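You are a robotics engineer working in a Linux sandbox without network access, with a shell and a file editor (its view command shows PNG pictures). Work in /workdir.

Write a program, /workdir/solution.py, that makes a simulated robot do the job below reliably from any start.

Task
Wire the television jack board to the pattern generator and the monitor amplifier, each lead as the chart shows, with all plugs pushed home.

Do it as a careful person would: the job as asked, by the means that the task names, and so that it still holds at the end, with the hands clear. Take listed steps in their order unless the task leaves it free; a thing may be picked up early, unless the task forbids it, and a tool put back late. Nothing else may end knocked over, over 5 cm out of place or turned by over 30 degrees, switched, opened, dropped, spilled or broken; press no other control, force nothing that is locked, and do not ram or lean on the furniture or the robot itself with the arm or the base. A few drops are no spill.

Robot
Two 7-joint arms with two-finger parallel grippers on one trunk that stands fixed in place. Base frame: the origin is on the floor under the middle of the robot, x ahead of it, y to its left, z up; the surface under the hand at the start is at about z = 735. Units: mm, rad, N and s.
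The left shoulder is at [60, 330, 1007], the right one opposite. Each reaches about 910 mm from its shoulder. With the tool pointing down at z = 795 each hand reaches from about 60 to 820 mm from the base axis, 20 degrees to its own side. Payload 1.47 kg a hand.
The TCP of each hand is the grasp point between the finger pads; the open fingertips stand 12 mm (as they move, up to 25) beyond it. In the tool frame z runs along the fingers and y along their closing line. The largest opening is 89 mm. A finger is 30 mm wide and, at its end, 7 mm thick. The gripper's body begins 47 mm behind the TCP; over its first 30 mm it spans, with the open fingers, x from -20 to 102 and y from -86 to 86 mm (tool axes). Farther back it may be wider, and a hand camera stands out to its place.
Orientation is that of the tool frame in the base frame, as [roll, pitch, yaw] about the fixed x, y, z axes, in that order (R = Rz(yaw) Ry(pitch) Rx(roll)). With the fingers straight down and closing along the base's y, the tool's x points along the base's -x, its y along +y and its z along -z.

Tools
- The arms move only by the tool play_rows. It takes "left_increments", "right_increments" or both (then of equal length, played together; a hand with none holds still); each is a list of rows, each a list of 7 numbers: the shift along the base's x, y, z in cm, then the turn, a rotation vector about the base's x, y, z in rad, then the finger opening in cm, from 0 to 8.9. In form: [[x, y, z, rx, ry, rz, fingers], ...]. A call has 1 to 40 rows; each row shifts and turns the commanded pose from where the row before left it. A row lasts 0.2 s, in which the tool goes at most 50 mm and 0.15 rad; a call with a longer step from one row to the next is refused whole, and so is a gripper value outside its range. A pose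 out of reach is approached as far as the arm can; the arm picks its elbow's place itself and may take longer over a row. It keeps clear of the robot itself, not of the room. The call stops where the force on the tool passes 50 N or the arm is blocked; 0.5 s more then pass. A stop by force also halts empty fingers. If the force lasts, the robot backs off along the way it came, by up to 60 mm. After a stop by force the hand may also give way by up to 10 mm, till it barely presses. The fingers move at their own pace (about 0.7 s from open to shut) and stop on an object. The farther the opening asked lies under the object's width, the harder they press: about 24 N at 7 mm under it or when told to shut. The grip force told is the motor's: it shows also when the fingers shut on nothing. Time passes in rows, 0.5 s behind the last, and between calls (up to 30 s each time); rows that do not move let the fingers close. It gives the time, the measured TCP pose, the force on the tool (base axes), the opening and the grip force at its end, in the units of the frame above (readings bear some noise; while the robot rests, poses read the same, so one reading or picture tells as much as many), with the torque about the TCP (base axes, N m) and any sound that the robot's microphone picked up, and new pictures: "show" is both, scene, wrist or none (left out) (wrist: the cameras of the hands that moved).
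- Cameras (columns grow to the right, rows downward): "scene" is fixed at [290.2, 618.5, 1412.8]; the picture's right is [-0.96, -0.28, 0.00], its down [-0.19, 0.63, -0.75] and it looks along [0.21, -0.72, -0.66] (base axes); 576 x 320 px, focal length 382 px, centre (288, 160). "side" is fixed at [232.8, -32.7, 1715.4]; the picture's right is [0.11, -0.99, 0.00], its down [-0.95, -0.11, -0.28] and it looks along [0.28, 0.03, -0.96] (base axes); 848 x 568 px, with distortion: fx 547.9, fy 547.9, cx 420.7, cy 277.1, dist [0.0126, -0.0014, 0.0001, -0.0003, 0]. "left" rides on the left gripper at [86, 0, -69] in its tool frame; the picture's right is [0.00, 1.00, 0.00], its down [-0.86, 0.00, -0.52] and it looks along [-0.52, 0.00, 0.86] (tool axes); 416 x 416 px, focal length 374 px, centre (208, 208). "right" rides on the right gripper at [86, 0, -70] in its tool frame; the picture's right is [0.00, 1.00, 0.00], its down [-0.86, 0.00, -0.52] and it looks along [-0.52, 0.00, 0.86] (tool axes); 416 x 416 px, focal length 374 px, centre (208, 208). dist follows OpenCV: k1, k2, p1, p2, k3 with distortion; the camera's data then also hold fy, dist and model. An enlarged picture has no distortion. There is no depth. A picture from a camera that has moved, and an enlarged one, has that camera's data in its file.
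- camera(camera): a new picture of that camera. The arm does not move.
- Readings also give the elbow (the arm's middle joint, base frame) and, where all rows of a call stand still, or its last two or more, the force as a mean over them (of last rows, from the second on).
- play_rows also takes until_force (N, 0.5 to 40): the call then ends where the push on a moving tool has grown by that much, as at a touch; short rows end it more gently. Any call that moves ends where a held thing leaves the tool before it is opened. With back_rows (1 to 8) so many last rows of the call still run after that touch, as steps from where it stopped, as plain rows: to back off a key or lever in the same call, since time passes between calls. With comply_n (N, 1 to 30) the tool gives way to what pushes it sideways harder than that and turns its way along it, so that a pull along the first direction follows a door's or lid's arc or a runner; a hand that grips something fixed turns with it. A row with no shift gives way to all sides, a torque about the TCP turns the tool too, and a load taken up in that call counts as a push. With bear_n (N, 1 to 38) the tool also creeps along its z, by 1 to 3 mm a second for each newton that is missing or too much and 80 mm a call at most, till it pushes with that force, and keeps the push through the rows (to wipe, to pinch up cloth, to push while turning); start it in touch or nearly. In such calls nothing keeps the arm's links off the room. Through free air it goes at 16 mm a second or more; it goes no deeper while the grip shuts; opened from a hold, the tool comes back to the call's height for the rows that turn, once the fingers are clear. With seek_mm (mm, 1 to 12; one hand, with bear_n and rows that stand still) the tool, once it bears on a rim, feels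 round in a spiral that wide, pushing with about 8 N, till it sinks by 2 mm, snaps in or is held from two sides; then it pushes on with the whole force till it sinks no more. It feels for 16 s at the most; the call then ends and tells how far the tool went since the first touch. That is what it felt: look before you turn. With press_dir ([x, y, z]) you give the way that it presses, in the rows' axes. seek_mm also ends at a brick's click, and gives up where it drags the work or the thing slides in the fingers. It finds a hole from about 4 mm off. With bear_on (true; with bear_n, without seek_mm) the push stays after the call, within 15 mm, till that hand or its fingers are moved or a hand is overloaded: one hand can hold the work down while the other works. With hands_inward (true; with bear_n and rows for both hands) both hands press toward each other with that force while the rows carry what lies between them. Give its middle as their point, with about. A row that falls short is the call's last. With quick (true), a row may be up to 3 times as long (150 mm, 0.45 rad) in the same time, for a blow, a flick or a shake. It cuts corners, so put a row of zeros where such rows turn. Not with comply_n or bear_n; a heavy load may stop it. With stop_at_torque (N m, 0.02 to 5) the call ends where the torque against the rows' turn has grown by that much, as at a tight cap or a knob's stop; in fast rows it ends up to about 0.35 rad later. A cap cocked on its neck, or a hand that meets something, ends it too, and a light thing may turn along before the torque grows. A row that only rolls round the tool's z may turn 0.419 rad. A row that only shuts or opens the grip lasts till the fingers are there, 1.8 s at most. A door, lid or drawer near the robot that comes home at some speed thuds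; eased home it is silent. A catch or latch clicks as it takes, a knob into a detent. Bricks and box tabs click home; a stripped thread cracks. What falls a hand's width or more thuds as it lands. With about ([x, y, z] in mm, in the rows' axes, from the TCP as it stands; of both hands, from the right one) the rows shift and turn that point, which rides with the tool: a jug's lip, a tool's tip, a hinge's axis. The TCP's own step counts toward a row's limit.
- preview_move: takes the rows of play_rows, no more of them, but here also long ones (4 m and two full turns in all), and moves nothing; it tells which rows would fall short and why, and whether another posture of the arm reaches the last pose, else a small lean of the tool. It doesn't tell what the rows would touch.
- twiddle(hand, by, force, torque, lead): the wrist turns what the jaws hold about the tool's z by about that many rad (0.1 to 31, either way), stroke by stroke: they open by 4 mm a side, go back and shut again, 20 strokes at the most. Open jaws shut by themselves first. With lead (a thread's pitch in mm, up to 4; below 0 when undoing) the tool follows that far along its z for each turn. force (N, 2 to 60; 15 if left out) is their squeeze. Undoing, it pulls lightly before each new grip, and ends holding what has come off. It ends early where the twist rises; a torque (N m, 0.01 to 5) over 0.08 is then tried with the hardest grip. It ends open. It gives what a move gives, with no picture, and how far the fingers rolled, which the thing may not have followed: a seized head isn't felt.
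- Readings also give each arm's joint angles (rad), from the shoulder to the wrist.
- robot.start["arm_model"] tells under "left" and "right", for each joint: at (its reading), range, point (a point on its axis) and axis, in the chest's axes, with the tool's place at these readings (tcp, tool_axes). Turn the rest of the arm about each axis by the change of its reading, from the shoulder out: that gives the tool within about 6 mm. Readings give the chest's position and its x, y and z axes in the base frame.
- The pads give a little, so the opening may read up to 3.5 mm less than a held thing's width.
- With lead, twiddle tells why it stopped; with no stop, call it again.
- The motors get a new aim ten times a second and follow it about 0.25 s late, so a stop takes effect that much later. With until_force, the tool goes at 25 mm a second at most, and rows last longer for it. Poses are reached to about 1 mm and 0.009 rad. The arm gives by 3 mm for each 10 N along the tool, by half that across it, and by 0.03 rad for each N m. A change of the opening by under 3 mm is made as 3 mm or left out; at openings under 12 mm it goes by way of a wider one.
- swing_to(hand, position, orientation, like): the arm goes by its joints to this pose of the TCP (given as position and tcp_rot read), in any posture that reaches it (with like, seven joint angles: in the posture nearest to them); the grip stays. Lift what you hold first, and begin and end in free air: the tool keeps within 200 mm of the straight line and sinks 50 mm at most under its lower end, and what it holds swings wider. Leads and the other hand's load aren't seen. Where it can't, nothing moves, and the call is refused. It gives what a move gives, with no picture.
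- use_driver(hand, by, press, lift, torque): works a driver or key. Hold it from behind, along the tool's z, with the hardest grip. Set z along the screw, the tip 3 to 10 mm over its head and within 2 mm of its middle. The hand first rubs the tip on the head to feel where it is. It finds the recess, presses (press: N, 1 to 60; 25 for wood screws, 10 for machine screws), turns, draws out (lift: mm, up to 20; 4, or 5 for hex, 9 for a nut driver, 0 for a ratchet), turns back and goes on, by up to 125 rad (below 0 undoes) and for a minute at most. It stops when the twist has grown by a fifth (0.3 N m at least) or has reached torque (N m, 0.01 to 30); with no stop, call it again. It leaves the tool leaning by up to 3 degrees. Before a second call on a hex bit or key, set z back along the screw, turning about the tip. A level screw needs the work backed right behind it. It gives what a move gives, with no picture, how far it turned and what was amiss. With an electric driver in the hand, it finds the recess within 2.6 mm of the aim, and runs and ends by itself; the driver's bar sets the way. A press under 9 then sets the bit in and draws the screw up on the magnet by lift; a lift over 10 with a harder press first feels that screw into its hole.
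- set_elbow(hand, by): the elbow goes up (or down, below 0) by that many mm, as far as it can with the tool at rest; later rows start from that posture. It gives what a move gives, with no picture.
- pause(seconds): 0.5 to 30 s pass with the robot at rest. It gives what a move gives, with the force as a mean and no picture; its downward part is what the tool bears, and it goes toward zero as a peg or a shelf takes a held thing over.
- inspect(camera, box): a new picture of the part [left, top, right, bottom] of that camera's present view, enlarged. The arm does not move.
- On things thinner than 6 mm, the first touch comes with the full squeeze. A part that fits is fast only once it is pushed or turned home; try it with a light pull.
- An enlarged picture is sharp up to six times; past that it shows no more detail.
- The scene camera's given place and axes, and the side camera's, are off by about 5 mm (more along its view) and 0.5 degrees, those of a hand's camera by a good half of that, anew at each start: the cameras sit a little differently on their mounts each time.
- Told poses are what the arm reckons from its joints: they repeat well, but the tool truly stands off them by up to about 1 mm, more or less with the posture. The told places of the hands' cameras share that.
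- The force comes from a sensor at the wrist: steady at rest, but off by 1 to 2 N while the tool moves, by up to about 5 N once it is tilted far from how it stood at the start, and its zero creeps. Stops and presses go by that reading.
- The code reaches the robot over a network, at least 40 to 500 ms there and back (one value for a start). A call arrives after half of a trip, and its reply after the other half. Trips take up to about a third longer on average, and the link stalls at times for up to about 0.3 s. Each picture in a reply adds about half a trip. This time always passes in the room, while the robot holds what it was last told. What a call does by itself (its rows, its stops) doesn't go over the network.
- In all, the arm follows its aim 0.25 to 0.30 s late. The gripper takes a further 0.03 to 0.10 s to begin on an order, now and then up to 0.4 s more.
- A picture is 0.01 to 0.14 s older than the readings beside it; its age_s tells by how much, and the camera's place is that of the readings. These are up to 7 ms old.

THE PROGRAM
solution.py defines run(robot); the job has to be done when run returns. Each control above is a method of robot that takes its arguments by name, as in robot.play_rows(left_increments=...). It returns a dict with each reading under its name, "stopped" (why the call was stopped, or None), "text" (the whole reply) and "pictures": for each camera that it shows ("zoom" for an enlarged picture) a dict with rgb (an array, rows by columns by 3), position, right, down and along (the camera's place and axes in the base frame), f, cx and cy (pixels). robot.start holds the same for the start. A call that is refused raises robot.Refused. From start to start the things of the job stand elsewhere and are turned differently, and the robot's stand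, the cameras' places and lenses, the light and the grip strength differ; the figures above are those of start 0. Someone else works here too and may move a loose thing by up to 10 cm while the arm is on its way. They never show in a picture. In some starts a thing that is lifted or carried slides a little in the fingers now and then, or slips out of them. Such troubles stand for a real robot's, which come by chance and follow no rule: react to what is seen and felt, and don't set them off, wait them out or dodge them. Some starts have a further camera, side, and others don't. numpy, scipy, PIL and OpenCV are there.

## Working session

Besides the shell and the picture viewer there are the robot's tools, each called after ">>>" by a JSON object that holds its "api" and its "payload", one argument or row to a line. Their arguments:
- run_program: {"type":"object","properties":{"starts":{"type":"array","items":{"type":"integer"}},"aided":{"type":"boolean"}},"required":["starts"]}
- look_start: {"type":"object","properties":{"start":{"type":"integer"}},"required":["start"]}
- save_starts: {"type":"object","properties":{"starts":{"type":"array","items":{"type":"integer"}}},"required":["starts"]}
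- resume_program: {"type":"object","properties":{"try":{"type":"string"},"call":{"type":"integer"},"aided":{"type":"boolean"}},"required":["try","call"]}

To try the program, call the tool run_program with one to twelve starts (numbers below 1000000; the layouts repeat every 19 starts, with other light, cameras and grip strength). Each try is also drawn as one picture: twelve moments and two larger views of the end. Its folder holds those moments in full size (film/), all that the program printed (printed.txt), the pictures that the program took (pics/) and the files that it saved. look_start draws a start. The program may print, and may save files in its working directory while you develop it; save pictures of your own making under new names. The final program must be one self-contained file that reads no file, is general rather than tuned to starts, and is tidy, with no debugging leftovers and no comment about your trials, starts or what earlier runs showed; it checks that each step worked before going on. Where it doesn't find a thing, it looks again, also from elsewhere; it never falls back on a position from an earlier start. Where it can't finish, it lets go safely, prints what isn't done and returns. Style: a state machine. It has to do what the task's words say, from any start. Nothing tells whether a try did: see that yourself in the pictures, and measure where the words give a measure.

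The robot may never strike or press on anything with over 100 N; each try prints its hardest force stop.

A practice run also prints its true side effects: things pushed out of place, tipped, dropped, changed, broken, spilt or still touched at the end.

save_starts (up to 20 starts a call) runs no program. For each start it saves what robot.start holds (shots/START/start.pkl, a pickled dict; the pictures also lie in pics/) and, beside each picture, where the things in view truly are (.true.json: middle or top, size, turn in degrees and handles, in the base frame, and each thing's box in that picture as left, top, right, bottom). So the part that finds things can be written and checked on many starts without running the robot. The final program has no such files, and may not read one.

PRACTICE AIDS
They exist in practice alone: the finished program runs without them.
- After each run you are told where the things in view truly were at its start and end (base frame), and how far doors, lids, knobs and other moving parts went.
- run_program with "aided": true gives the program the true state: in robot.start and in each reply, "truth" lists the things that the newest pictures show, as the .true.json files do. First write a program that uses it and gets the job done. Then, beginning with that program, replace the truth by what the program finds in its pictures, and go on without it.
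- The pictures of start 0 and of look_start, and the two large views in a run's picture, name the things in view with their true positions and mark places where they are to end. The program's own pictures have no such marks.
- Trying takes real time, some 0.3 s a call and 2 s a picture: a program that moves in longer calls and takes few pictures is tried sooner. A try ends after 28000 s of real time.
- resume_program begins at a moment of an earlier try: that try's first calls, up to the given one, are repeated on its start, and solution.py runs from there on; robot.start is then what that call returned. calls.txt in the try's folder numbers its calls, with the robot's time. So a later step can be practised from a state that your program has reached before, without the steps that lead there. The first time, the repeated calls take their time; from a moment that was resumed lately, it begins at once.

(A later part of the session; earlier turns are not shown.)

```bash
cd /workdir && ls && cat build.sh && wc -l src/*.py && cat src/a_head.py src/b_pic.py src/d_arm.py
```

```text
base.py
build.sh
dev.py
ed.py
keep_015.py
mont.py
pics
probe_head.py
rep.py
runs
shots
sl.sh
solution.py
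src
src_015
src_022
src_024
start0
t_case.py
t_ch.py
t_ch2.py
t_col.py
t_fin.py
t_find.py
t_h3.py
t_h4.py
t_h5.py
t_h6.py
t_h7.py
t_he.py
t_he2.py
t_hz.py
t_j.py
t_l2.py
t_l3.py
t_log.py
t_ly.py
t_plan.py
t_plug.py
t_push.py
t_rel.py
t_seq.py
t_sock.py
t_spot.py
t_st.py
v
#!/bin/bash
# build.sh dev|final [extra files]
cd /workdir
m=$1; shift
if [ "$m" = dev ]; then cat src/a_head.py src/dev_head.py src/[b-h]_*.py "$@" > solution.py
else cat src/a_head.py src/[b-h]_*.py | grep -v '# DEV$' > solution.py; fi
python3 -c "import ast;ast.parse(open('solution.py').read())"
   83 src/a_head.py
  164 src/b_pic.py
  319 src/c_see.py
  147 src/d_arm.py
   12 src/dev_head.py
   98 src/e_chart.py
  168 src/f_bench.py
  532 src/h_job.py
  113 src/vis0.py
   41 src/x1.py
   57 src/x2.py
   19 src/x3.py
   20 src/x4.py
   15 src/x5.py
 1788 total
import collections
import itertools

import cv2
import numpy as np
from PIL import Image, ImageDraw, ImageFont
from scipy.ndimage import gaussian_filter1d
from scipy.optimize import linear_sum_assignment
from scipy.spatial.transform import Rotation

UP = np.array([0.0, 0.0, 1.0])
FINGERS_DOWN = np.diag([-1.0, 1.0, -1.0])

# The hand camera's nominal mount in the tool frame; the rows are its right, down and along.
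CAMERA_PLACE = np.array([86.24, 0.0, -69.44])
CAMERA_AXES = np.array([[0.0, 1.0, 0.0], [-0.8559, 0.0, -0.51714], [-0.51714, 0.0, 0.8559]])

# Silhouette edges of one finger: tool x, distance from the pad's face, height against the fingertip.
FINGER_EDGES = np.array([
    [[16.1, 6.89, -20.0], [16.1, 6.89, -5.0]],
    [[15.01, 3.2, -1.0], [15.01, 6.2, -1.0]],
    [[-9.0, 0.0, -0.98], [10.0, 0.0, -0.98]],
    [[-14.53, 0.0, -5.0], [-14.53, 0.0, -13.0]],
    [[7.95, 13.88, -28.0], [7.95, 13.88, -14.0]],
    [[6.0, 11.0, -9.21], [6.0, 13.0, -9.21]]])
# For an opening asked: the gap between the pads, and how far the fingertips stand beyond the TCP.
FINGER_STANCES = {60.0: (59.9, 20.62), 13.0: (13.0, 24.75)}
FINGER_REACH = 24.75

# Phono plugs and sockets. Places on a plug count back from the rim of its metal shell.
PLUG_RADIUS = 6.45
PLUG_LENGTH = 43.6
BODY_MIDDLE = 19.0
GRIP_PLACE = 24.0
SOCKET_LENGTH = 7.9
FLANGE_RADIUS = 8.05
HOME_DEPTH = 7.6
BOARD_PITCH, BOX_PITCH = 28.0, 32.0
SOCKET_HEIGHT, LYING_HEIGHT = 41.4, 5.8
ROUGH_SOCKET_Z = 785.0

# Hue of each lead against the mat, as log(red / green) and log(blue / green). White is a bright grey.
HUES = {"yellow": (0.32, -1.58), "red": (1.37, -0.05), "green": (-0.76, -0.49), "grey": (0.15, 0.13),
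        "blue": (-0.34, 0.86), "wood": (0.36, -0.22)}
LEADS = ("yellow", "white", "red", "green", "grey", "blue")
RING_COLOURS = {"VIDEO": "yellow", "L": "white", "R": "red"}
DEVICES = ("GENERATOR", "AV IN", "AV OUT", "MONITOR")
SOCKETS = tuple(itertools.product(DEVICES, RING_COLOURS))
CHART_SLOPE = 1.05

# How far the TCP gets from the shoulder, seen from above: near the mat, and at the height of a wide view.
ARM_REACH, HIGH_REACH = 700.0, 650.0
WIDE_OPEN, PICK_OPENING, RELEASE_OPENING = 89.0, 20.0, 15.5
# Heights of the TCP over the mat: for a wide view, with a whole cord in the air, over the boxes, and over the plugs.
SURVEY_HEIGHT, LIFT_HEIGHT, FREE_HEIGHT, CARRY_HEIGHT = 270.0, 255.0, 130.0, 92.0
# A cord arches from its socket at about this height and this far; a pull of TUG newtons means that one is caught.
ARCH_HEIGHT, ARCH_LENGTH, TUG = 33.0, 100.0, 5.0


class Setback(Exception):
    """A step did not work out."""


def unit(vector):
    vector = np.asarray(vector, float)
    return vector / (np.linalg.norm(vector, axis=-1, keepdims=True) + 1e-12)


def heading(yaw, pitch=0.0):
    return np.array([np.cos(yaw) * np.cos(pitch), np.sin(yaw) * np.cos(pitch), np.sin(pitch)])


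def left_of(yaw):
    return np.array([-np.sin(yaw), np.cos(yaw), 0.0])


def wrap(angle):
    return (angle + np.pi) % (2 * np.pi) - np.pi


def tool_rotation(yaw=0.0, tilt=0.0):
    """Fingers down and closing across the heading; a tilt swings the fingertips forward."""
    return Rotation.from_euler("ZY", [yaw, -tilt]).as_matrix() @ FINGERS_DOWN


# ---------------------------------------------------------------- pictures and outline fitting

class Picture:
    """A hand camera's picture with its corrected pinhole model, in the base frame or the tool frame."""

    def __init__(self, data, mount_error, in_tool=False):
        self.rgb = np.asarray(data["rgb"], np.float32)
        self.smooth = cv2.GaussianBlur(self.rgb, (0, 0), 1.2)
        self.size = np.array(self.rgb.shape[1::-1])
        self.f = float(data["f"])
        self.centre = np.array([data["cx"], data["cy"]], float) - 0.5
        self.told_origin = CAMERA_PLACE if in_tool else np.array(data["position"], float)
        self.told_axes = CAMERA_AXES if in_tool else np.array([data["right"], data["down"], data["along"]], float)
        self.correct(mount_error)

    def correct(self, mount_error):
        self.origin = self.told_origin + mount_error[:3] @ self.told_axes
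        self.axes = Rotation.from_rotvec(mount_error[3:6]).as_matrix() @ self.told_axes

    def project(self, points):
        local = (np.asarray(points, float) - self.origin) @ self.axes.T
        return self.centre + self.f * local[..., :2] / np.maximum(local[..., 2:], 1e-3)

    def on_level(self, pixel, height):
        """Where the ray through a pixel meets a level plane."""
        ray = np.append((np.asarray(pixel, float) - self.centre) / self.f, 1.0) @ self.axes
        return self.origin + ray * (height - self.origin[2]) / min(ray[2], -1e-3)

    def scale(self, point):
        """Pixels per mm at a point."""
        return self.f / max((point - self.origin) @ self.axes[2], 20.0)

    def inside(self, pixels, margin=2):
        return np.all((pixels >= margin) & (pixels <= self.size - 1 - margin), axis=-1)

    def sample(self, pixels, image=None):
        pixels = np.clip(np.asarray(pixels, np.float32), -1e4, 1e4)
        grid = pixels if pixels.ndim == 3 else pixels.reshape(1, -1, 2)
        values = cv2.remap(self.smooth if image is None else image, grid, None, cv2.INTER_LINEAR,
                           borderMode=cv2.BORDER_REPLICATE)
        return values.reshape(pixels.shape[:-1] + values.shape[2:])

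    def trace(self, points, tangents):
        """An outline's pixels, with its direction and its normal at each."""
        at = self.project(points)
        along = unit(self.project(points + 0.05 * tangents) - at)
        return at, along, along[:, ::-1] * [1, -1]


def best_shift(picture, outline, reach):
    """The shift across the view, within reach, that lays an outline on the strongest edges, and its score."""
    points, tangents, seen = outline
    at, _, normal = picture.trace(points, tangents)
    seen = seen & picture.inside(at)
    if seen.sum() < 10:
        return np.zeros(3), 0.0
    at, normal = at[seen], normal[seen]
    scale = picture.scale(points.mean(axis=0))
    step = max(max(0.2, reach / 20) * scale, 0.7)
    image = cv2.GaussianBlur(picture.rgb, (0, 0), max(step, 1.0))
    steps = step * np.arange(-int(reach * scale / step), int(reach * scale / step) + 1)
    shifts = np.stack(np.meshgrid(steps, steps), axis=-1).reshape(-1, 1, 2)
    slope = picture.sample(at + shifts + step * normal, image) - picture.sample(at + shifts - step * normal, image)
    score = np.sqrt(np.linalg.norm(slope, axis=2)).mean(axis=1)
    return shifts[np.argmax(score), 0] @ picture.axes[:2] / scale, score.max()


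def find_edges(picture, outline, reach):
    """For each point of an outline the nearest clear edge across it: pixel, normal (mm per pixel), weight."""
    points, tangents, seen = outline
    at, along, normal = picture.trace(points, tangents)
    scale = picture.scale(points.mean(axis=0))
    span = max(reach * scale, 2.5)
    steps = np.arange(-np.ceil(span) - 1, np.ceil(span) + 1.1, 0.5)
    line = at[:, None] + steps[:, None] * normal[:, None]
    profile = sum(picture.sample(line + k * along[:, None]) for k in (-2, 0, 2)) / 3
    slope = np.linalg.norm(profile[:, 2:] - profile[:, :-2], axis=2)
    steps = steps[1:-1]
    peaks = (slope[:, 1:-1] >= slope[:, 2:]) & (slope[:, 1:-1] > slope[:, :-2])
    best = 1 + np.argmax(peaks * np.sqrt(slope[:, 1:-1]) * np.exp(-0.5 * (steps[1:-1] / span) ** 2), axis=1)
    low, top, high = (slope[np.arange(len(at)), best + k] for k in (-1, 0, 1))
    offset = steps[best] + 0.25 * np.clip((low - high) / np.minimum(low - 2 * top + high, -1e-6), -1, 1)
    seen = seen & picture.inside(at, 4)
    weight = seen * peaks.any(axis=1) * np.clip((top - 1.0) / 4.0, 0, 1)
    return at + offset[:, None] * normal, normal / scale, weight, seen


def fit_edges(outline, start, spread, pictures, reaches, prior=None):
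    """Fits the values of outline(values, picture) to the pictures; also gives the share of it that lies on edges."""
    values, spread = np.array(start, float), np.array(spread, float)
    prior = values.copy() if prior is None else np.array(prior, float)
    for reach in reaches:
        edges = [find_edges(picture, outline(values, picture), reach) for picture in pictures]
        weight, seen = (np.concatenate([edge[k] for edge in edges]) for k in (2, 3))

        def misfit(trial):
            return np.concatenate([((picture.project(outline(trial, picture)[0]) - edge[0]) * edge[1]).sum(axis=1)
                                   for picture, edge in zip(pictures, edges)])

        error = misfit(values)
        jacobian = np.stack([(misfit(values + 0.01 * step) - error) / 0.01 for step in np.diag(spread)], axis=1)
        change = np.zeros(len(values))
        for width in reach * np.array([1.0, 0.5, 0.35, 0.35]):
            trust = weight / (1 + ((error + jacobian @ change) / width) ** 2) ** 2 / 0.15 ** 2
            change = -np.linalg.solve(jacobian.T @ (jacobian * trust[:, None]) + np.eye(len(values)),
                                      jacobian.T @ (trust * error) + (values - prior) / spread)
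        values = values + change * spread
        error = error + jacobian @ change
    return values, np.sum((np.abs(error) < 0.22) & (weight > 0.1)) / max(seen.sum(), 1)


def join(parts):
    """One outline (points, tangents, seen) from several."""
    return tuple(np.concatenate(column) for column in zip(*parts))


def ring(centre, axis, radius, angles):
    side = unit(np.array([-axis[1], axis[0], 0.0]))
    top = np.cross(axis, side)
    cos, sin = np.cos(angles)[:, None], np.sin(angles)[:, None]
    return centre + radius * (cos * top + sin * side), cos * side - sin * top, np.ones(len(angles), bool)


def finger_outline(gap, reach, side):
    ends = (FINGER_EDGES + [0.0, gap / 2, reach]) * [1, side, 1]
    return join([(np.linspace(a, b, 10), np.tile(unit(b - a), (10, 1)), np.ones(10, bool)) for a, b in ends])


def socket_outline(mouth, axis, eye):
    """The coloured flange, less what the barrel hides, and the three circles of the barrel's face."""
    angles = np.linspace(0, 2 * np.pi, 56, endpoint=False)
    points, tangents, _ = ring(mouth + SOCKET_LENGTH * axis, axis, FLANGE_RADIUS, angles)
    rays = eye - points
    crossing = points - rays * (SOCKET_LENGTH / (rays @ axis))[:, None]
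    flange = points, tangents, np.linalg.norm(crossing - mouth, axis=1) > 5.2
    return join([flange] + [ring(mouth, axis, radius, angles[::2]) for radius in (4.12, 3.0, 1.72)])


def plug_outline(front, axis, eye, gripped=False):
    """The edges of a plug's metal shell, body and boot; front is the middle of the shell's rim."""
    ahead = (eye - front) @ axis
    radial = eye - front - ahead * axis
    distance = np.linalg.norm(radial)
    near = radial / distance
    across = np.cross(axis, near)

    def arc(place, radius, half, count):
        angles = np.linspace(-half, half, count)[:, None]
        return (front + place * axis + radius * (np.cos(angles) * near + np.sin(angles) * across),
                np.cos(angles) * across - np.sin(angles) * near, np.ones(count, bool))

    def flanks(a, b, count):
        place, radius = np.linspace(a, b, count).T[:, :, None]
        slope = (b[1] - a[1]) / (b[0] - a[0])
        cos = np.clip((a[1] + slope * (ahead - a[0])) / distance, -0.95, 0.95)
        outward = [cos * near + sign * np.sqrt(1 - cos * cos) * across for sign in (-1, 1)]
        return join([(front + place * axis + radius * out, np.tile(unit(axis + slope * out), (count, 1)),
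                      np.ones(count, bool)) for out in outward])

    parts = [arc(0.0, 5.35, 1.3, 14), flanks((-1, 5.35), (-6, 5.35), 4), arc(-8.74, 6.13, 1.1, 14),
             arc(-28.67, 6.35, 1.1, 12), flanks((-32, 4.69), (-43, 3.0), 10), arc(-PLUG_LENGTH, 2.85, 1.3, 8)]
    return join(parts if gripped else parts + [flanks((-11, PLUG_RADIUS), (-28, 6.35), 12)])


# ---------------------------------------------------------------- one arm

class Arm:
    """Moves one hand and takes its pictures. Its poses agree with the told places of its camera."""

    def __init__(self, robot, hand):
        self.robot, self.hand = robot, hand
        self.mount_error = np.zeros(6)
        self.side = 1 if hand == "left" else -1
        self.shoulder = np.array([60.0, 330.0 * self.side])
        self.opening = WIDE_OPEN
        self.socket_rows = {}
        self.heard_pop = self.among_cords = False
        self.offset, self.twist = np.zeros(3), np.eye(3)
        self.read(robot.start)
        self.frame = robot.start["pictures"][hand]
        self.match_camera(self.frame)
        self.read(robot.start)

    def read(self, reply):
        self.reply = reply
        self.position = np.array(reply[self.hand + "_position"], float) + self.offset
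        self.rotation = Rotation.from_euler("xyz", reply[self.hand + "_tcp_rot"]).as_matrix() @ self.twist
        self.force = np.array(reply[self.hand + "_wrist_force"], float)
        self.width = float(reply[self.hand + "_grip_width"])
        self.stopped = reply.get("stopped")
        self.heard = str(reply.get("heard"))
        self.heard_pop |= "pop" in self.heard

    def match_camera(self, data):
        axes = np.array([data["right"], data["down"], data["along"]], float)
        rotation = Rotation.from_matrix(axes.T @ CAMERA_AXES).as_matrix()
        self.offset = np.array(data["position"], float) - rotation @ CAMERA_PLACE - self.position
        self.twist = self.rotation.T @ rotation

    def rows(self, shift, turn=(0, 0, 0), step=40.0):
        count = int(max(1, np.ceil(np.linalg.norm(shift) / step), np.ceil(np.linalg.norm(turn) / 0.13)))
        row = [float(v) / count / 10 for v in shift] + [float(v) / count for v in turn] + [self.opening / 10]
        return [row] * count

    def play(self, rows, **options):
        for first in range(0, len(rows), 40):
            self.read(self.robot.play_rows(**{self.hand + "_increments": rows[first:first + 40]}, **options))
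            log(self.hand[0], 't=%.1f' % self.reply['t'], self.position.round(1), (Rotation.from_matrix(self.rotation @ FINGERS_DOWN).as_euler('ZYX') * 57.3).round(1), 'F', self.force, 'T', self.reply[self.hand + '_ft_torque'], 'w', self.width, self.reply[self.hand + '_grasp_force'], (self.stopped or '')[:90], {k: v for k, v in self.reply.items() if not k.startswith(('left', 'right', 'chest', 'stopped')) and k not in ('t', 'text', 'pictures', 'truth')} or '')  # DEV
            if self.stopped:
                return False
        return True

    def turn_to(self, rotation):
        return Rotation.from_matrix(rotation @ self.rotation.T).as_rotvec()

    def is_at(self, position, rotation, tolerance):
        return max(np.linalg.norm(position - self.position), 70 * np.linalg.norm(self.turn_to(rotation))) < tolerance

    def move(self, position, rotation=None, step=40.0):
        """Goes straight to a pose and comes to rest there, so that a picture may follow. Among cords it feels its way."""
        rotation = self.rotation if rotation is None else rotation
        rows = self.rows(position - self.position, self.turn_to(rotation), step) + 2 * self.rows(np.zeros(3))
        guard = {"until_force": TUG} if self.among_cords else {}
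        if not self.play(rows, **guard) or not self.is_at(position, rotation, 8.0):
            raise Setback("the %s hand did not get to its place" % self.hand)

    def swing(self, position, rotation):
        """Goes to a place in free air with the elbow on top: that posture reaches farthest, and repeats."""
        ahead, left = position[:2] - self.shoulder
        inward = float(np.arctan2(-self.side * left, ahead))
        angles = Rotation.from_matrix(rotation @ self.twist.T).as_euler("xyz")
        try:
            self.read(self.robot.swing_to(hand=self.hand, position=(position - self.offset).tolist(),
                                          orientation=angles.tolist(), like=[inward, 0.3, 0.0, 1.8, 0.0, 1.2, -2.6]))
            log('swing', self.hand, self.reply['t'], self.position, self.reply[self.hand + '_joint angles'], self.stopped)  # DEV
        except self.robot.Refused:
            import sys; log('REFUSED swing', sys.exc_info()[1])  # DEV
            self.move(position, rotation)

    def settle(self, position, rotation, tolerance=0.5):
        """Takes out what is left of the error after a move."""
        for gain in (1.0, 0.7, 0.6):
            error, turn = position - self.position, self.turn_to(rotation)
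            turn *= np.linalg.norm(turn) > 0.008
            if np.linalg.norm(error) < tolerance and not turn.any():
                return
            self.play(self.rows(gain * error, gain * turn))

    def holds_plug(self):
        return -3.0 < self.width - 2 * PLUG_RADIUS < 1.2

    def stretch(self, point):
        return np.linalg.norm(point[..., :2] - self.shoulder, axis=-1)

    def within(self, point, reach):
        """A point, drawn toward the shoulder if it lies beyond a reach."""
        return np.append(self.shoulder + unit(point[:2] - self.shoulder) * min(self.stretch(point), reach), point[2])

    def can_turn(self, yaw):
        return -0.6 < wrap(yaw) * self.side < 2.56

    def shift(self, by, step=40.0, **options):
        return self.play(self.rows(np.asarray(by, float), step=step), **options)

    def grip(self, opening):
        self.opening = float(opening)
        return self.play(self.rows(np.zeros(3)) * 2)

    def look(self):
        reply = self.robot.camera(camera=self.hand)
        keep(self, reply["pictures"][self.hand], reply)  # DEV
        return Picture(reply["pictures"][self.hand], self.mount_error)

    def zoom(self, point, half, in_tool=False):
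        """An enlarged picture that reaches half (mm) to each side of a point."""
        local = np.asarray(point, float) if in_tool else self.rotation.T @ (point - self.position)
        view = Picture(self.frame, self.mount_error, in_tool=True)
        half = int(np.clip(half * view.scale(local), view.size[0] / 11.5, view.size.min() / 2))
        column, row = (int(v) for v in np.clip(view.project(local), half, view.size - half))
        reply = self.robot.inspect(camera=self.hand, box=[column - half, row - half, column + half, row + half])
        keep(self, reply["pictures"]["zoom"], reply)  # DEV
        return Picture(reply["pictures"]["zoom"], self.mount_error, in_tool)

    def calibrate(self):
        """Finds how the camera truly sits from the outline of the fingers at two openings."""
        pictures, stance = [], {}
        error = np.zeros(6)
        for opening, (gap, reach) in FINGER_STANCES.items():
            self.grip(opening)
            if not pictures:
                whole = self.zoom([0, 0, 0], 200, in_tool=True)
                points, tangents, seen = join([finger_outline(gap, reach, side) for side in (-1, 1)])
                trials = [(best_shift(whole, (points + depth * whole.axes[2], tangents, seen), 9.0), depth)
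                          for depth in np.arange(-13.5, 14, 1.5)]
                (shift, _), depth = max(trials, key=lambda trial: trial[0][1])
                error[:3] = self.mount_error[:3] - whole.axes @ shift - [0, 0, depth]
                self.mount_error = error
            for side in (-1, 1):
                pictures.append(self.zoom([2, side * (gap / 2 + 5), reach - 7], 22, in_tool=True))
                stance[pictures[-1]] = finger_outline(gap, reach, side)

        def outline(values, picture):
            picture.correct(values)
            return stance[picture]

        self.mount_error, quality = fit_edges(outline, error, [3, 3, 5, 0.005, 0.005, 0.005], pictures,
                                              [1.5, 1.0, 0.6, 0.4, 0.3], prior=np.zeros(6))
        log('calib', self.hand, self.mount_error * [1, 1, 1, 1e3, 1e3, 1e3], quality)  # DEV
        return quality > 0.6
```

```bash
cd /workdir && cat src/h_job.py
```

```text
# ---------------------------------------------------------------- the state machine

class Job:
    """Each state does one step, checks it and returns the next state. A Setback leads to recover."""

    SEARCH_PLACES = ((430, 160), (490, 250), (380, 130), (540, 140), (360, 290), (300, 170))
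    CHART_VIEWS = ((130, 0, 330), (180, 130, 300), (180, -130, 300), (90, 0, 360))
    SURVEY_PLACES = ((182, 150), (270, 150), (200, 290), (130, 140))
    MOST_PICKS, MOST_SETBACKS = 60, 36

    def __init__(self, robot):
        self.robot = robot
        self.arms = [Arm(robot, "left"), Arm(robot, "right")]
        self.bench = self.wiring = self.planner = self.view = self.arches = None
        self.loose, self.replugged, self.filled, self.home = [], [], {}, set()
        self.plug = self.socket = self.hold = self.spot = self.held = self.mouth = None
        self.held_pitch = 0.0
        self.tried = []
        self.calibrated = False
        self.picks = self.setbacks = 0

    def run(self):
        state = self.find_sockets
        while state:
            log('==', state.__name__)  # DEV
            try:
                state = state()
            except (Setback, self.robot.Refused) as trouble:
                log('SETBACK', trouble)  # DEV
                self.setbacks += 1
                if state == self.finish:
                    print("Could not clear the hands:", trouble)
                    return
                state = self.recover
            if state and self.setbacks >= self.MOST_SETBACKS:
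                state = self.finish

    # -- moving about

    @property
    def arm(self):
        """The arm that works, or that worked last."""
        return self.arms[0]

    def take_turn(self, arm, place):
        """Parks the other arm, and brings this one into its working posture high over the mat, toward a place."""
        if arm is not self.arm:
            self.arms.reverse()
        self.park(self.arms[1])
        above = self.bench.point(110, self.bench.lane(place), SURVEY_HEIGHT)
        above[1] = arm.side * min(arm.side * above[1], 170.0)
        above = arm.within(above, HIGH_REACH - 50)
        self.fly(arm, above, tool_rotation())
        arm.swing(above, tool_rotation())

    def rise(self, arm, height):
        if self.bench and arm.position[2] < self.bench.origin[2] + height - 5:
            arm.move(self.bench.over(arm.position, height), step=20.0)

    def fly(self, arm, position, rotation):
        """Takes an empty hand to a place over the bench, opening it on the way."""
        self.rise(arm, FREE_HEIGHT - 15)
        arm.opening = WIDE_OPEN
        if not arm.is_at(position, rotation, 3.0):
            arm.move(position, rotation)
        if self.bench and position[2] > self.bench.origin[2] + LIFT_HEIGHT:
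            arm.among_cords = False

    def park(self, arm):
        self.fly(arm, np.array([330.0, 430.0 * arm.side, 1020.0]), tool_rotation())

    def socket_pose(self, socket):
        """A socket's mouth and yaw as the working arm has measured them."""
        row = self.arm.socket_rows[socket[0]]
        return row.mouth(self.bench.slot(socket)), row.yaw

    def others(self):
        return [plug for plug in self.loose if plug is not self.plug]

    # -- getting to know the bench

    def wired_rows(self):
        """The rows that have plugs in them already; these hide them from a search."""
        return {device: self.bench.rows[device] for device, _ in self.filled}

    def find_sockets(self):
        rows = list(self.wired_rows().values())
        for (x, y), arm in itertools.product(self.SEARCH_PLACES, self.arms):
            self.fly(arm, np.array([x, y * arm.side, 1030.0]), tool_rotation(tilt=0.25))
            for guess in guess_socket_rows(arm.look()):
                if all(np.linalg.norm((guess.middle - row.middle)[:2]) > 60 for row in rows):
                    row = confirm_socket_row(guess, arm.zoom(guess.middle, 50))
                    rows += [row] if row else []
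            if name_socket_rows(rows):
                self.bench = Bench(name_socket_rows(rows), self.filled)
                return self.read_chart if self.calibrated else self.calibrate
        return self.finish

    def calibrate(self):
        for arm in self.arms:
            for back, left in ((182, 165), (205, 195), (160, 140)):
                self.fly(arm, self.bench.point(back, left * arm.side, FREE_HEIGHT), tool_rotation())
                if arm.calibrate():
                    break
            else:
                return self.finish
        self.calibrated = True
        return self.find_sockets

    def read_chart(self):
        """Finds the card behind the boxes, brings the camera before its middle and reads it."""
        bench = self.bench
        for back, lane, up in self.CHART_VIEWS:
            arm = min(self.arms, key=lambda arm: arm.stretch(bench.point(0, lane, 0)))
            self.take_turn(arm, bench.origin)
            for _ in range(2):
                self.fly(arm, bench.point(back, lane, up), tool_rotation(bench.yaw, tilt=0.85))
                pictures = [arm.look()]
                middle = Chart(pictures, bench.point(-275, lane, 175), bench.yaw).middle
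                lane = np.clip(bench.lane(middle), -170, 170)
            pictures += [arm.zoom(middle + side * 125 * bench.left, 140) for side in (-1, 1)]
            self.wiring = Chart(pictures, middle, bench.yaw).wiring()
            log('WIRING', self.wiring == dict(zip(SOCKETS, LEADS[:3] * 2 + LEADS[3:] * 2)), middle.tolist(), bench.yaw)  # DEV
            if self.wiring:
                return self.measure_sockets
        return self.finish

    def measure_sockets(self):
        """Each arm measures the rows in its reach from the posture in which it will plug them."""
        rows = {}
        for arm in list(self.arms):
            self.take_turn(arm, self.bench.origin)
            arm.socket_rows = {device: row for device, row in arm.socket_rows.items() if device in self.wired_rows()}
            for device, row in sorted(self.bench.rows.items(), key=lambda item: -arm.stretch(item[1].middle)):
                place = row.middle - 38 * heading(row.yaw) + 25 * UP
                if arm.stretch(place) > ARM_REACH or device in self.wired_rows():
                    continue
                self.fly(arm, self.bench.over(place, FREE_HEIGHT), tool_rotation(row.yaw))
                arm.move(place, step=20.0)
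                row, _ = row.fitted([arm.zoom(row.middle, 48)], 5.0, np.arange(-9, 10, 3), (-0.04, 0.0, 0.04))
                row, quality = row.fitted([arm.zoom(row.mouth(slot) + 4 * heading(row.yaw), 13)
                                           for slot in (0, -1, 1)], 1.0)
                log('measured', arm.hand, device, row.middle, row.yaw * 57.3, quality, row.middle - self.bench.rows[device].middle)  # DEV
                if quality < 0.55:
                    self.setbacks += 5
                    return self.find_sockets
                arm.socket_rows[device] = rows[device] = row
        self.bench = Bench({**self.bench.rows, **rows}, self.filled)
        self.planner = Planner(self.wiring, {socket: self.bench.lane(self.bench.mouth(socket)) for socket in SOCKETS})
        return self.survey

    # -- choosing the next plug

    def find_plugs(self, wanted, least_room, least_score):
        """The loose plugs of the wanted colours that lie at least so far before the sockets."""
        def is_loose(point):
            seated = [self.bench.mouth(socket) for socket in self.filled if self.wiring[socket] == colour]
            beside_seated = any(abs((mouth - point) @ self.bench.left) < 45 for mouth in seated)
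            return self.bench.room_ahead(point) > (3 if beside_seated else least_room)

        plugs = []
        for colour in sorted(set(wanted), key=LEADS.index):
            plugs += self.view.plugs(colour, is_loose, least_score)[:wanted.count(colour)]
        log('loose', ' | '.join('%s %d %d %d %.2f' % (p.colour, *p.middle[:2], p.yaw * 57.3, p.score) for p in plugs))  # DEV
        return plugs

    def survey(self):
        """Looks over the mat, from more places while a plug is missing."""
        bench = self.bench
        wanted = [self.wiring[socket] for socket in SOCKETS if socket not in self.filled]
        if not wanted or self.picks >= self.MOST_PICKS or any(arm.heard_pop for arm in self.arms):
            return self.check_plugs
        pictures = []
        for back, left in self.SURVEY_PLACES:
            for arm in self.arms:
                self.fly(arm, bench.point(back, left * arm.side, SURVEY_HEIGHT), tool_rotation(bench.yaw))
                pictures.append(arm.look())
            self.view = TopView(pictures, bench.point(150, 0, LYING_HEIGHT), (210, 470))
            self.arches = TopView(pictures, bench.point(80, 0, ARCH_HEIGHT), (70, 350))
            self.loose = self.find_plugs(wanted, least_room=3, least_score=0.72)
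            if len(self.loose) == len(wanted):
                return self.choose
        self.loose = self.loose or self.find_plugs(wanted, least_room=-20, least_score=0.55)
        return self.choose if self.loose else self.check_plugs

    def choose(self):
        """Settles which plug is next and how to take it; unless it can go straight in, also where to lay it."""
        bench = self.bench
        self.picks += 1
        lanes = {plug: bench.lane(plug.middle) for plug in self.loose}
        for self.plug, self.socket, lane in self.planner.best_plan(lanes, bench.filled).moves:
            holds = list(bench.holds(self.view, self.plug, self.others(), self.arms))
            if holds:
                break
        else:
            return self.check_plugs
        target = bench.point(GRIP_PLACE - HOME_DEPTH, lane, 0)
        pluggers = [arm for arm in self.arms
                    if self.socket and self.socket[0] in arm.socket_rows and arm.stretch(target) < ARM_REACH]

        def cost(hold):
            stretch = max(hold.arm.stretch(hold.point), hold.arm.stretch(target))
            tries = sum(max(1 - np.linalg.norm(hold.point - other.point) / 18, 0) * (1 + 0.1 * (hold.arm is other.arm))
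                        for other in self.tried)
            return hold.cost + (hold.arm not in pluggers) + stretch / 1000 + 0.9 * tries ** 2

        hold = self.hold = min(holds, key=cost)
        self.tried.append(hold)
        log('CHOSE', self.plug.colour, self.plug.middle, self.socket, target, hold.arm.hand, hold[1:3], '%.2f' % hold.cost, [a.hand for a in pluggers])  # DEV
        self.take_turn(hold.arm, hold.point)
        if hold.place > PLUG_LENGTH:
            return self.draw_out
        if hold.arm in pluggers and hold.place == GRIP_PLACE and not hold.backward:
            self.spot = None
            return self.sight_socket
        goal = bench.point(66, (lane + 2 * lanes[self.plug]) / 3 if self.socket else lane, 0)
        takers = sorted(pluggers, key=lambda arm: arm is not hold.arm)[:1]
        self.spot = bench.free_spot(self.view, self.plug, self.others(), [hold.arm] + takers, goal, hold.backward)
        log('spot', self.spot)  # DEV
        return self.pick

    def look_at_socket(self, socket):
        mouth, yaw = self.socket_pose(socket)
        self.fly(self.arm, self.bench.over(mouth - 25 * heading(yaw), FREE_HEIGHT - 15), tool_rotation(yaw))
        return self.arm.zoom(mouth - 12 * heading(yaw), 30)

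    def track_socket(self, socket, picture, filled):
        """How plainly a picture shows a socket. Notes where, for the boxes stand loose and may creep under a push."""
        mouth, yaw = self.socket_pose(socket)
        seen_at, quality = fit_socket(mouth, yaw, picture, UP, (1.5, 4.0, 12.0), filled)
        log('sight', filled, seen_at - mouth, quality)  # DEV
        if quality > 0.7:
            self.arm.socket_rows[socket[0]].middle += seen_at - mouth
        return quality

    def sight_socket(self):
        if self.track_socket(self.socket, self.look_at_socket(self.socket), filled=False) > 0.5:
            return self.pick
        self.tried.clear()
        self.setbacks += 3
        return self.measure_sockets

    def note_move(self, place):
        """Tells the planner across which leads the held plug has been carried."""
        plan = self.planner.start({plug: self.bench.lane(plug.middle) for plug in self.loose}, self.bench.filled)
        self.planner.on_top = self.planner.move(plan, self.plug, None, self.bench.lane(place)).on_top
        self.loose.remove(self.plug)
        self.tried.clear()
        self.held = None

    # -- handling a plug

    def mat_level(self, point):
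        row = min(self.arm.socket_rows.values(), key=lambda row: np.linalg.norm(row.middle - point))
        return row.middle[2] - SOCKET_HEIGHT

    def go_down(self, point, rotation, aside=None):
        """Lowers the fingers to a point, or till they touch something; gives how far they stay short.

        Empty fingers come down shut and to one side, and open just over the point, so that no cord gets between them.
        """
        arm = self.arm
        target = point - (FINGER_REACH - LYING_HEIGHT) * rotation[:, 2]
        hover = target + 19 * UP
        entry = hover if aside is None else hover + aside
        arm.opening = 0.0
        arm.move(np.append(entry[:2], arm.position[2]), rotation, step=18.0)
        arm.among_cords = True
        arm.move(entry, rotation, step=5.0)
        if aside is not None:
            arm.move(hover, rotation, step=5.0)
            arm.grip(PICK_OPENING)
        arm.settle(hover, rotation, 1.0)
        arm.shift(-22 * UP, step=2.0, until_force=4.0)
        return arm.position[2] - target[2]

    def pick(self):
        arm, bench, plug, hold = self.arm, self.bench, self.plug, self.hold
        inward = unit(bench.over(arm.shoulder, 0) - bench.over(plug.middle, 0))
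        pictures = []
        for side in (1, -1):
            place = plug.middle + 10 * inward + 30 * side * np.cross(UP, inward)
            self.fly(arm, bench.over(place, FREE_HEIGHT), tool_rotation(hold.yaw))
            pictures.append(arm.zoom(plug.middle, 44))
        plug, quality = fit_lying_plug(plug, pictures, self.mat_level(plug.middle) + LYING_HEIGHT)
        log('turn', arm.reply.get(arm.hand + " joints allow a turn about the tool's z of"), arm.reply[arm.hand + '_joint angles'])  # DEV
        log('lying', plug.middle, plug.middle - self.plug.middle, plug.yaw * 57.3, plug.pitch * 57.3, quality)  # DEV
        if quality < 0.45:
            raise Setback("the plug is not where it was seen")
        yaw, tilt = plug.yaw, np.clip(plug.pitch, -0.3, 0.3) * (abs(plug.pitch) > 0.06)
        if hold.backward:
            yaw, tilt = yaw + np.pi, -tilt
        aside = bench.way_in(self.arches, hold, plug.colour)
        short = self.go_down(plug.at(hold.place), tool_rotation(yaw, tilt), aside)
        log('touch', short, 'aside', aside)  # DEV
        if short > 4.2:
            raise Setback("something lies under the fingers")
        if short < 1.5:
            arm.shift(1.0 * UP)
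        arm.grip(0.0)
        if not arm.holds_plug():
            raise Setback("the fingers did not close on the plug")
        self.held = arm.rotation.T @ (plug.at(0.0) - arm.position) * [1, 0, 1]
        retreat = max(42 - bench.room_ahead(plug.at(0.0)), 0.0)
        arm.move(arm.position + 14 * UP, step=5.0)
        arm.move(arm.position + aside - retreat * bench.ahead, step=5.0)
        self.rise(arm, CARRY_HEIGHT)
        return self.carry if self.spot is None else self.lay_down

    def travel(self, place, rotation):
        """Takes the held plug over a place. Across other leads it lifts the whole cord where it can, not to drag them."""
        arm, bench, colour = self.arm, self.bench, self.plug.colour
        start, goal = bench.lane(arm.position), bench.lane(place)
        anchors = [bench.lane(bench.mouth(socket)) for socket in self.filled if self.wiring[socket] == colour]
        ends = [plug.middle for plug in self.others()]
        ends += [bench.mouth(socket) for socket in self.filled if self.wiring[socket] != colour]
        crosses = any((bench.lane(end) - start) * (bench.lane(end) - goal) < 0 for end in ends)
        if anchors and crosses and all(lower != colour for _, lower in self.planner.on_top):
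            lanes = np.clip([start, goal], anchors[0] - 100, anchors[0] + 100)
            for lane, up in ((lanes[0], LIFT_HEIGHT), (lanes[1], LIFT_HEIGHT), (goal, FREE_HEIGHT + 20)):
                arm.move(arm.within(bench.point(125, lane, up), HIGH_REACH), rotation, step=18.0)
        arm.move(bench.over(place, CARRY_HEIGHT), rotation, step=18.0)

    def check_hold(self):
        """Looks at the plug in the fingers, and keeps up with small shifts and turns of it."""
        if not self.arm.holds_plug():
            raise Setback("the plug slipped out")
        front, pitch, quality = fit_held_plug(self.held, self.arm.zoom([-3, 0, 17], 24, in_tool=True))
        if quality < 0.5 or abs(pitch) > 0.22 or np.linalg.norm(front - self.held) > 3.0:
            raise Setback("the plug slid in the fingers")
        self.held, self.held_pitch = front, pitch * (abs(pitch) > 0.04)

    def pose_for(self, front, yaw):
        """The hand's pose that brings the held plug, level, to a place."""
        rotation = tool_rotation(yaw, -self.held_pitch)
        return front - rotation @ self.held, rotation

    def carry(self):
        mouth, yaw = self.socket_pose(self.socket)
        self.check_hold()
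        position, rotation = self.pose_for(mouth - 9.0 * heading(yaw), yaw)
        self.travel(position - 40.0 * heading(yaw), rotation)
        self.arm.move(self.bench.over(position, CARRY_HEIGHT), rotation)
        self.check_hold()
        return self.line_up

    def line_up(self):
        """Brings the plug to just before its socket, where the camera sees both."""
        arm = self.arm
        mouth, yaw = self.socket_pose(self.socket)
        arm.move(*self.pose_for(mouth - 9.0 * heading(yaw), yaw), step=5.0)
        self.check_hold()
        self.mouth, quality = fit_socket(mouth, yaw, arm.zoom(mouth, 13), heading(yaw), (1.2, 2.5))
        log('ahead', self.mouth - mouth, quality)  # DEV
        if quality < 0.5:
            raise Setback("the socket is not in plain view")
        return self.insert

    def depth(self, axis):
        """How far the held plug is on its socket."""
        return (self.arm.position + self.arm.rotation @ self.held - self.mouth) @ axis

    def push(self, axis):
        """Pushes along the axis, giving way to side forces, then eases off; tells if the plug snapped in and stayed."""
        arm = self.arm
        rest = arm.force
        arm.shift((HOME_DEPTH + 1 - self.depth(axis)) * axis, step=1.5, until_force=5.0)
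        aim = arm.position.copy()
        for _ in range(22):
            force, depth = arm.force - rest, self.depth(axis)
            thrust, entered = -force @ axis, depth > 2.0
            log('     depth %.1f' % depth, force)  # DEV
            if "snap" in arm.heard or thrust > (25.0 if entered else 11.0) or depth > HOME_DEPTH + 3.5:
                break
            aside = np.clip(0.2 * (force + thrust * axis), -1.0, 1.0)
            step = (2.5 if entered and thrust < 13.0 else 1.2) * axis + aside
            aim += step
            arm.shift(step)
        heard = arm.heard
        arm.shift(arm.position - aim)
        return "snap" in heard + arm.heard and "pop" not in heard + arm.heard

    def insert(self):
        arm = self.arm
        _, yaw = self.socket_pose(self.socket)
        axis = heading(yaw)
        for left, up in ((0, 0), (0, 1.3), (0, -1.3), (1.2, 0), (-1.2, 0)):
            arm.settle(*self.pose_for(self.mouth - 7 * axis + left * left_of(yaw) + up * UP, yaw))
            snapped = self.push(axis)
            log('INSERTED', self.socket, snapped, snapped, (left, up), arm.position + arm.rotation @ self.held - self.mouth, arm.force)  # DEV
            if snapped:
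                self.note_move(self.mouth)
                self.filled[self.socket] = arm
                return self.withdraw
            arm.shift((-7 - self.depth(axis)) * axis, step=2.0)
            self.check_hold()
        raise Setback("the plug did not go home in its socket")

    def let_go(self, arm):
        """Opens no wider than it takes, for the plugs beside are close."""
        for opening in (RELEASE_OPENING, RELEASE_OPENING + 1.5, PICK_OPENING):
            arm.grip(opening)
            if arm.width > 2 * PLUG_RADIUS + 1.5:
                return

    def withdraw(self):
        self.let_go(self.arm)
        self.arm.move(self.arm.position + 20 * UP, step=5.0)
        return self.inspect_plug(self.socket) or self.survey

    def inspect_plug(self, socket):
        """Looks at a filled socket; gives the state that puts it right, or None where nothing is to be done."""
        picture = self.look_at_socket(socket)
        self.track_socket(socket, picture, filled=True)
        mouth, yaw = self.socket_pose(socket)
        depth, quality = fit_seated_plug(mouth, yaw, picture)
        log('JUDGE', socket, depth, quality)  # DEV
        if quality > 0.5 and depth > HOME_DEPTH - 0.9:
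            self.home.add(socket)
            return None
        self.home.discard(socket)
        if quality < 0.45 and self.track_socket(socket, picture, filled=False) > 0.8:
            del self.filled[socket]
            return self.survey
        middle = mouth + ((depth if quality > 0.45 else HOME_DEPTH / 2) - BODY_MIDDLE) * heading(yaw)
        self.socket, self.plug = socket, Plug(self.wiring[socket], middle, yaw)
        self.replugged.append(socket)
        return self.unplug if self.replugged.count(socket) <= 3 else None

    def unplug(self):
        """Draws a plug that is not home off its socket, so that it goes in anew, and straight."""
        arm, plug = self.arm, self.plug
        rotation, held = tool_rotation(plug.yaw), np.array([-GRIP_PLACE, 0.0, FINGER_REACH - 7.0])
        position = plug.at(0.0) - rotation @ held
        arm.opening = RELEASE_OPENING + 1.0
        arm.move(self.bench.over(position, CARRY_HEIGHT), rotation, step=10.0)
        arm.settle(self.bench.over(position, CARRY_HEIGHT - 10), rotation)
        arm.among_cords = True
        arm.move(position, rotation, step=3.0)
        arm.grip(0.0)
        if not arm.holds_plug():
            raise Setback("the fingers did not close on the plug")
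        del self.filled[self.socket]
        self.loose.append(plug)
        self.hold, self.spot = Hold(arm, GRIP_PLACE, False, plug.at(GRIP_PLACE), plug.yaw, 0.0), None
        self.held, self.mouth = held, self.socket_pose(self.socket)[0]
        arm.shift((-10 - self.depth(heading(plug.yaw))) * heading(plug.yaw), step=2.0)
        self.check_hold()
        return self.line_up

    def lay_down(self):
        """Lays the held plug on the chosen spot, pointing at the sockets as far as the wrist allows."""
        arm, bench, hold = self.arm, self.bench, self.hold
        rotation = tool_rotation(arm.side * min(2.9, arm.side * hold.yaw + 2.8) if hold.backward else bench.yaw)
        place = self.spot + (BODY_MIDDLE - hold.place) * bench.ahead
        self.travel(place, rotation)
        self.go_down(place, rotation)
        arm.grip(PICK_OPENING)
        self.note_move(self.spot)
        return self.survey

    def put_down(self):
        """Lets go of the held plug right below where it is."""
        self.arm.shift(self.bench.over(self.arm.position, 0) - self.arm.position, step=4.0, until_force=4.0)
        self.arm.grip(PICK_OPENING)
        self.held = None

    def draw_out(self):
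        """Draws a plug that the fingers cannot get at into the open by its cord."""
        arm, bench, hold = self.arm, self.bench, self.hold
        log('DRAW', arm.hand, hold.point, hold.yaw)  # DEV
        self.fly(arm, bench.over(hold.point, FREE_HEIGHT), tool_rotation(hold.yaw))
        self.go_down(hold.point, tool_rotation(hold.yaw), bench.way_in(self.arches, hold, self.plug.colour))
        arm.grip(0.0)
        if not 1.0 < arm.width < 4.5:
            raise Setback("the fingers did not close on the cord alone")
        way = -unit(heading(hold.yaw) + 0.8 * bench.ahead) * np.clip(85 - bench.room_ahead(self.plug.middle), 30, 60)
        for shift in (7 * UP, way, -6 * UP):
            arm.shift(shift, step=1.5, until_force=3.0)
        arm.grip(PICK_OPENING)
        return self.survey

    def recover(self):
        """Lays down what is still in the fingers, or sheds a cord from them, and starts afresh from a survey."""
        arm, bench = self.arm, self.bench
        if self.view is None:
            return self.find_sockets
        height = arm.position[2] - bench.origin[2]
        if self.held is not None and arm.width > 2.5:
            if self.spot is None and (bench.room_ahead(arm.position) < 50 or gap_to_plug(arm.position, self.plug) > 35):
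                self.spot = bench.free_spot(self.view, self.plug, self.others(), [arm], self.plug.middle, False)
                self.rise(arm, CARRY_HEIGHT)
                return self.lay_down
            self.put_down()
        elif arm.stopped and arm.among_cords and height > CARRY_HEIGHT - 15:
            arm.shift(-np.clip(height - CARRY_HEIGHT, 0, 25) * UP, step=5.0)
            arm.grip(WIDE_OPEN)
        elif arm.opening < RELEASE_OPENING:
            self.let_go(arm)
        self.held = None
        return self.survey

    # -- ending

    def check_plugs(self):
        """Looks at every plug once more, at the end or after a pop, for a cord may have tugged at it."""
        for arm in list(self.arms):
            self.take_turn(arm, self.bench.origin)
            for socket in SOCKETS:
                remedy = self.inspect_plug(socket) if self.filled.get(socket) is arm else None
                if remedy:
                    return remedy
        work_goes_on = any(arm.heard_pop for arm in self.arms)
        for arm in self.arms:
            arm.heard_pop = False
        return self.survey if work_goes_on else self.finish

    def finish(self):
        missing = [" ".join(socket) for socket in SOCKETS if socket not in self.home]
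        print("No plug is home in: " + ", ".join(missing) if missing else "All twelve plugs are home.")
        if self.held is not None:
            self.put_down()
        for arm in self.arms:  # DEV
            if self.bench: self.fly(arm, self.bench.point(182, 150 * arm.side, 270), tool_rotation()); arm.look()  # DEV
        for arm in self.arms:
            self.park(arm)


def run(robot):
    Job(robot).run()
```

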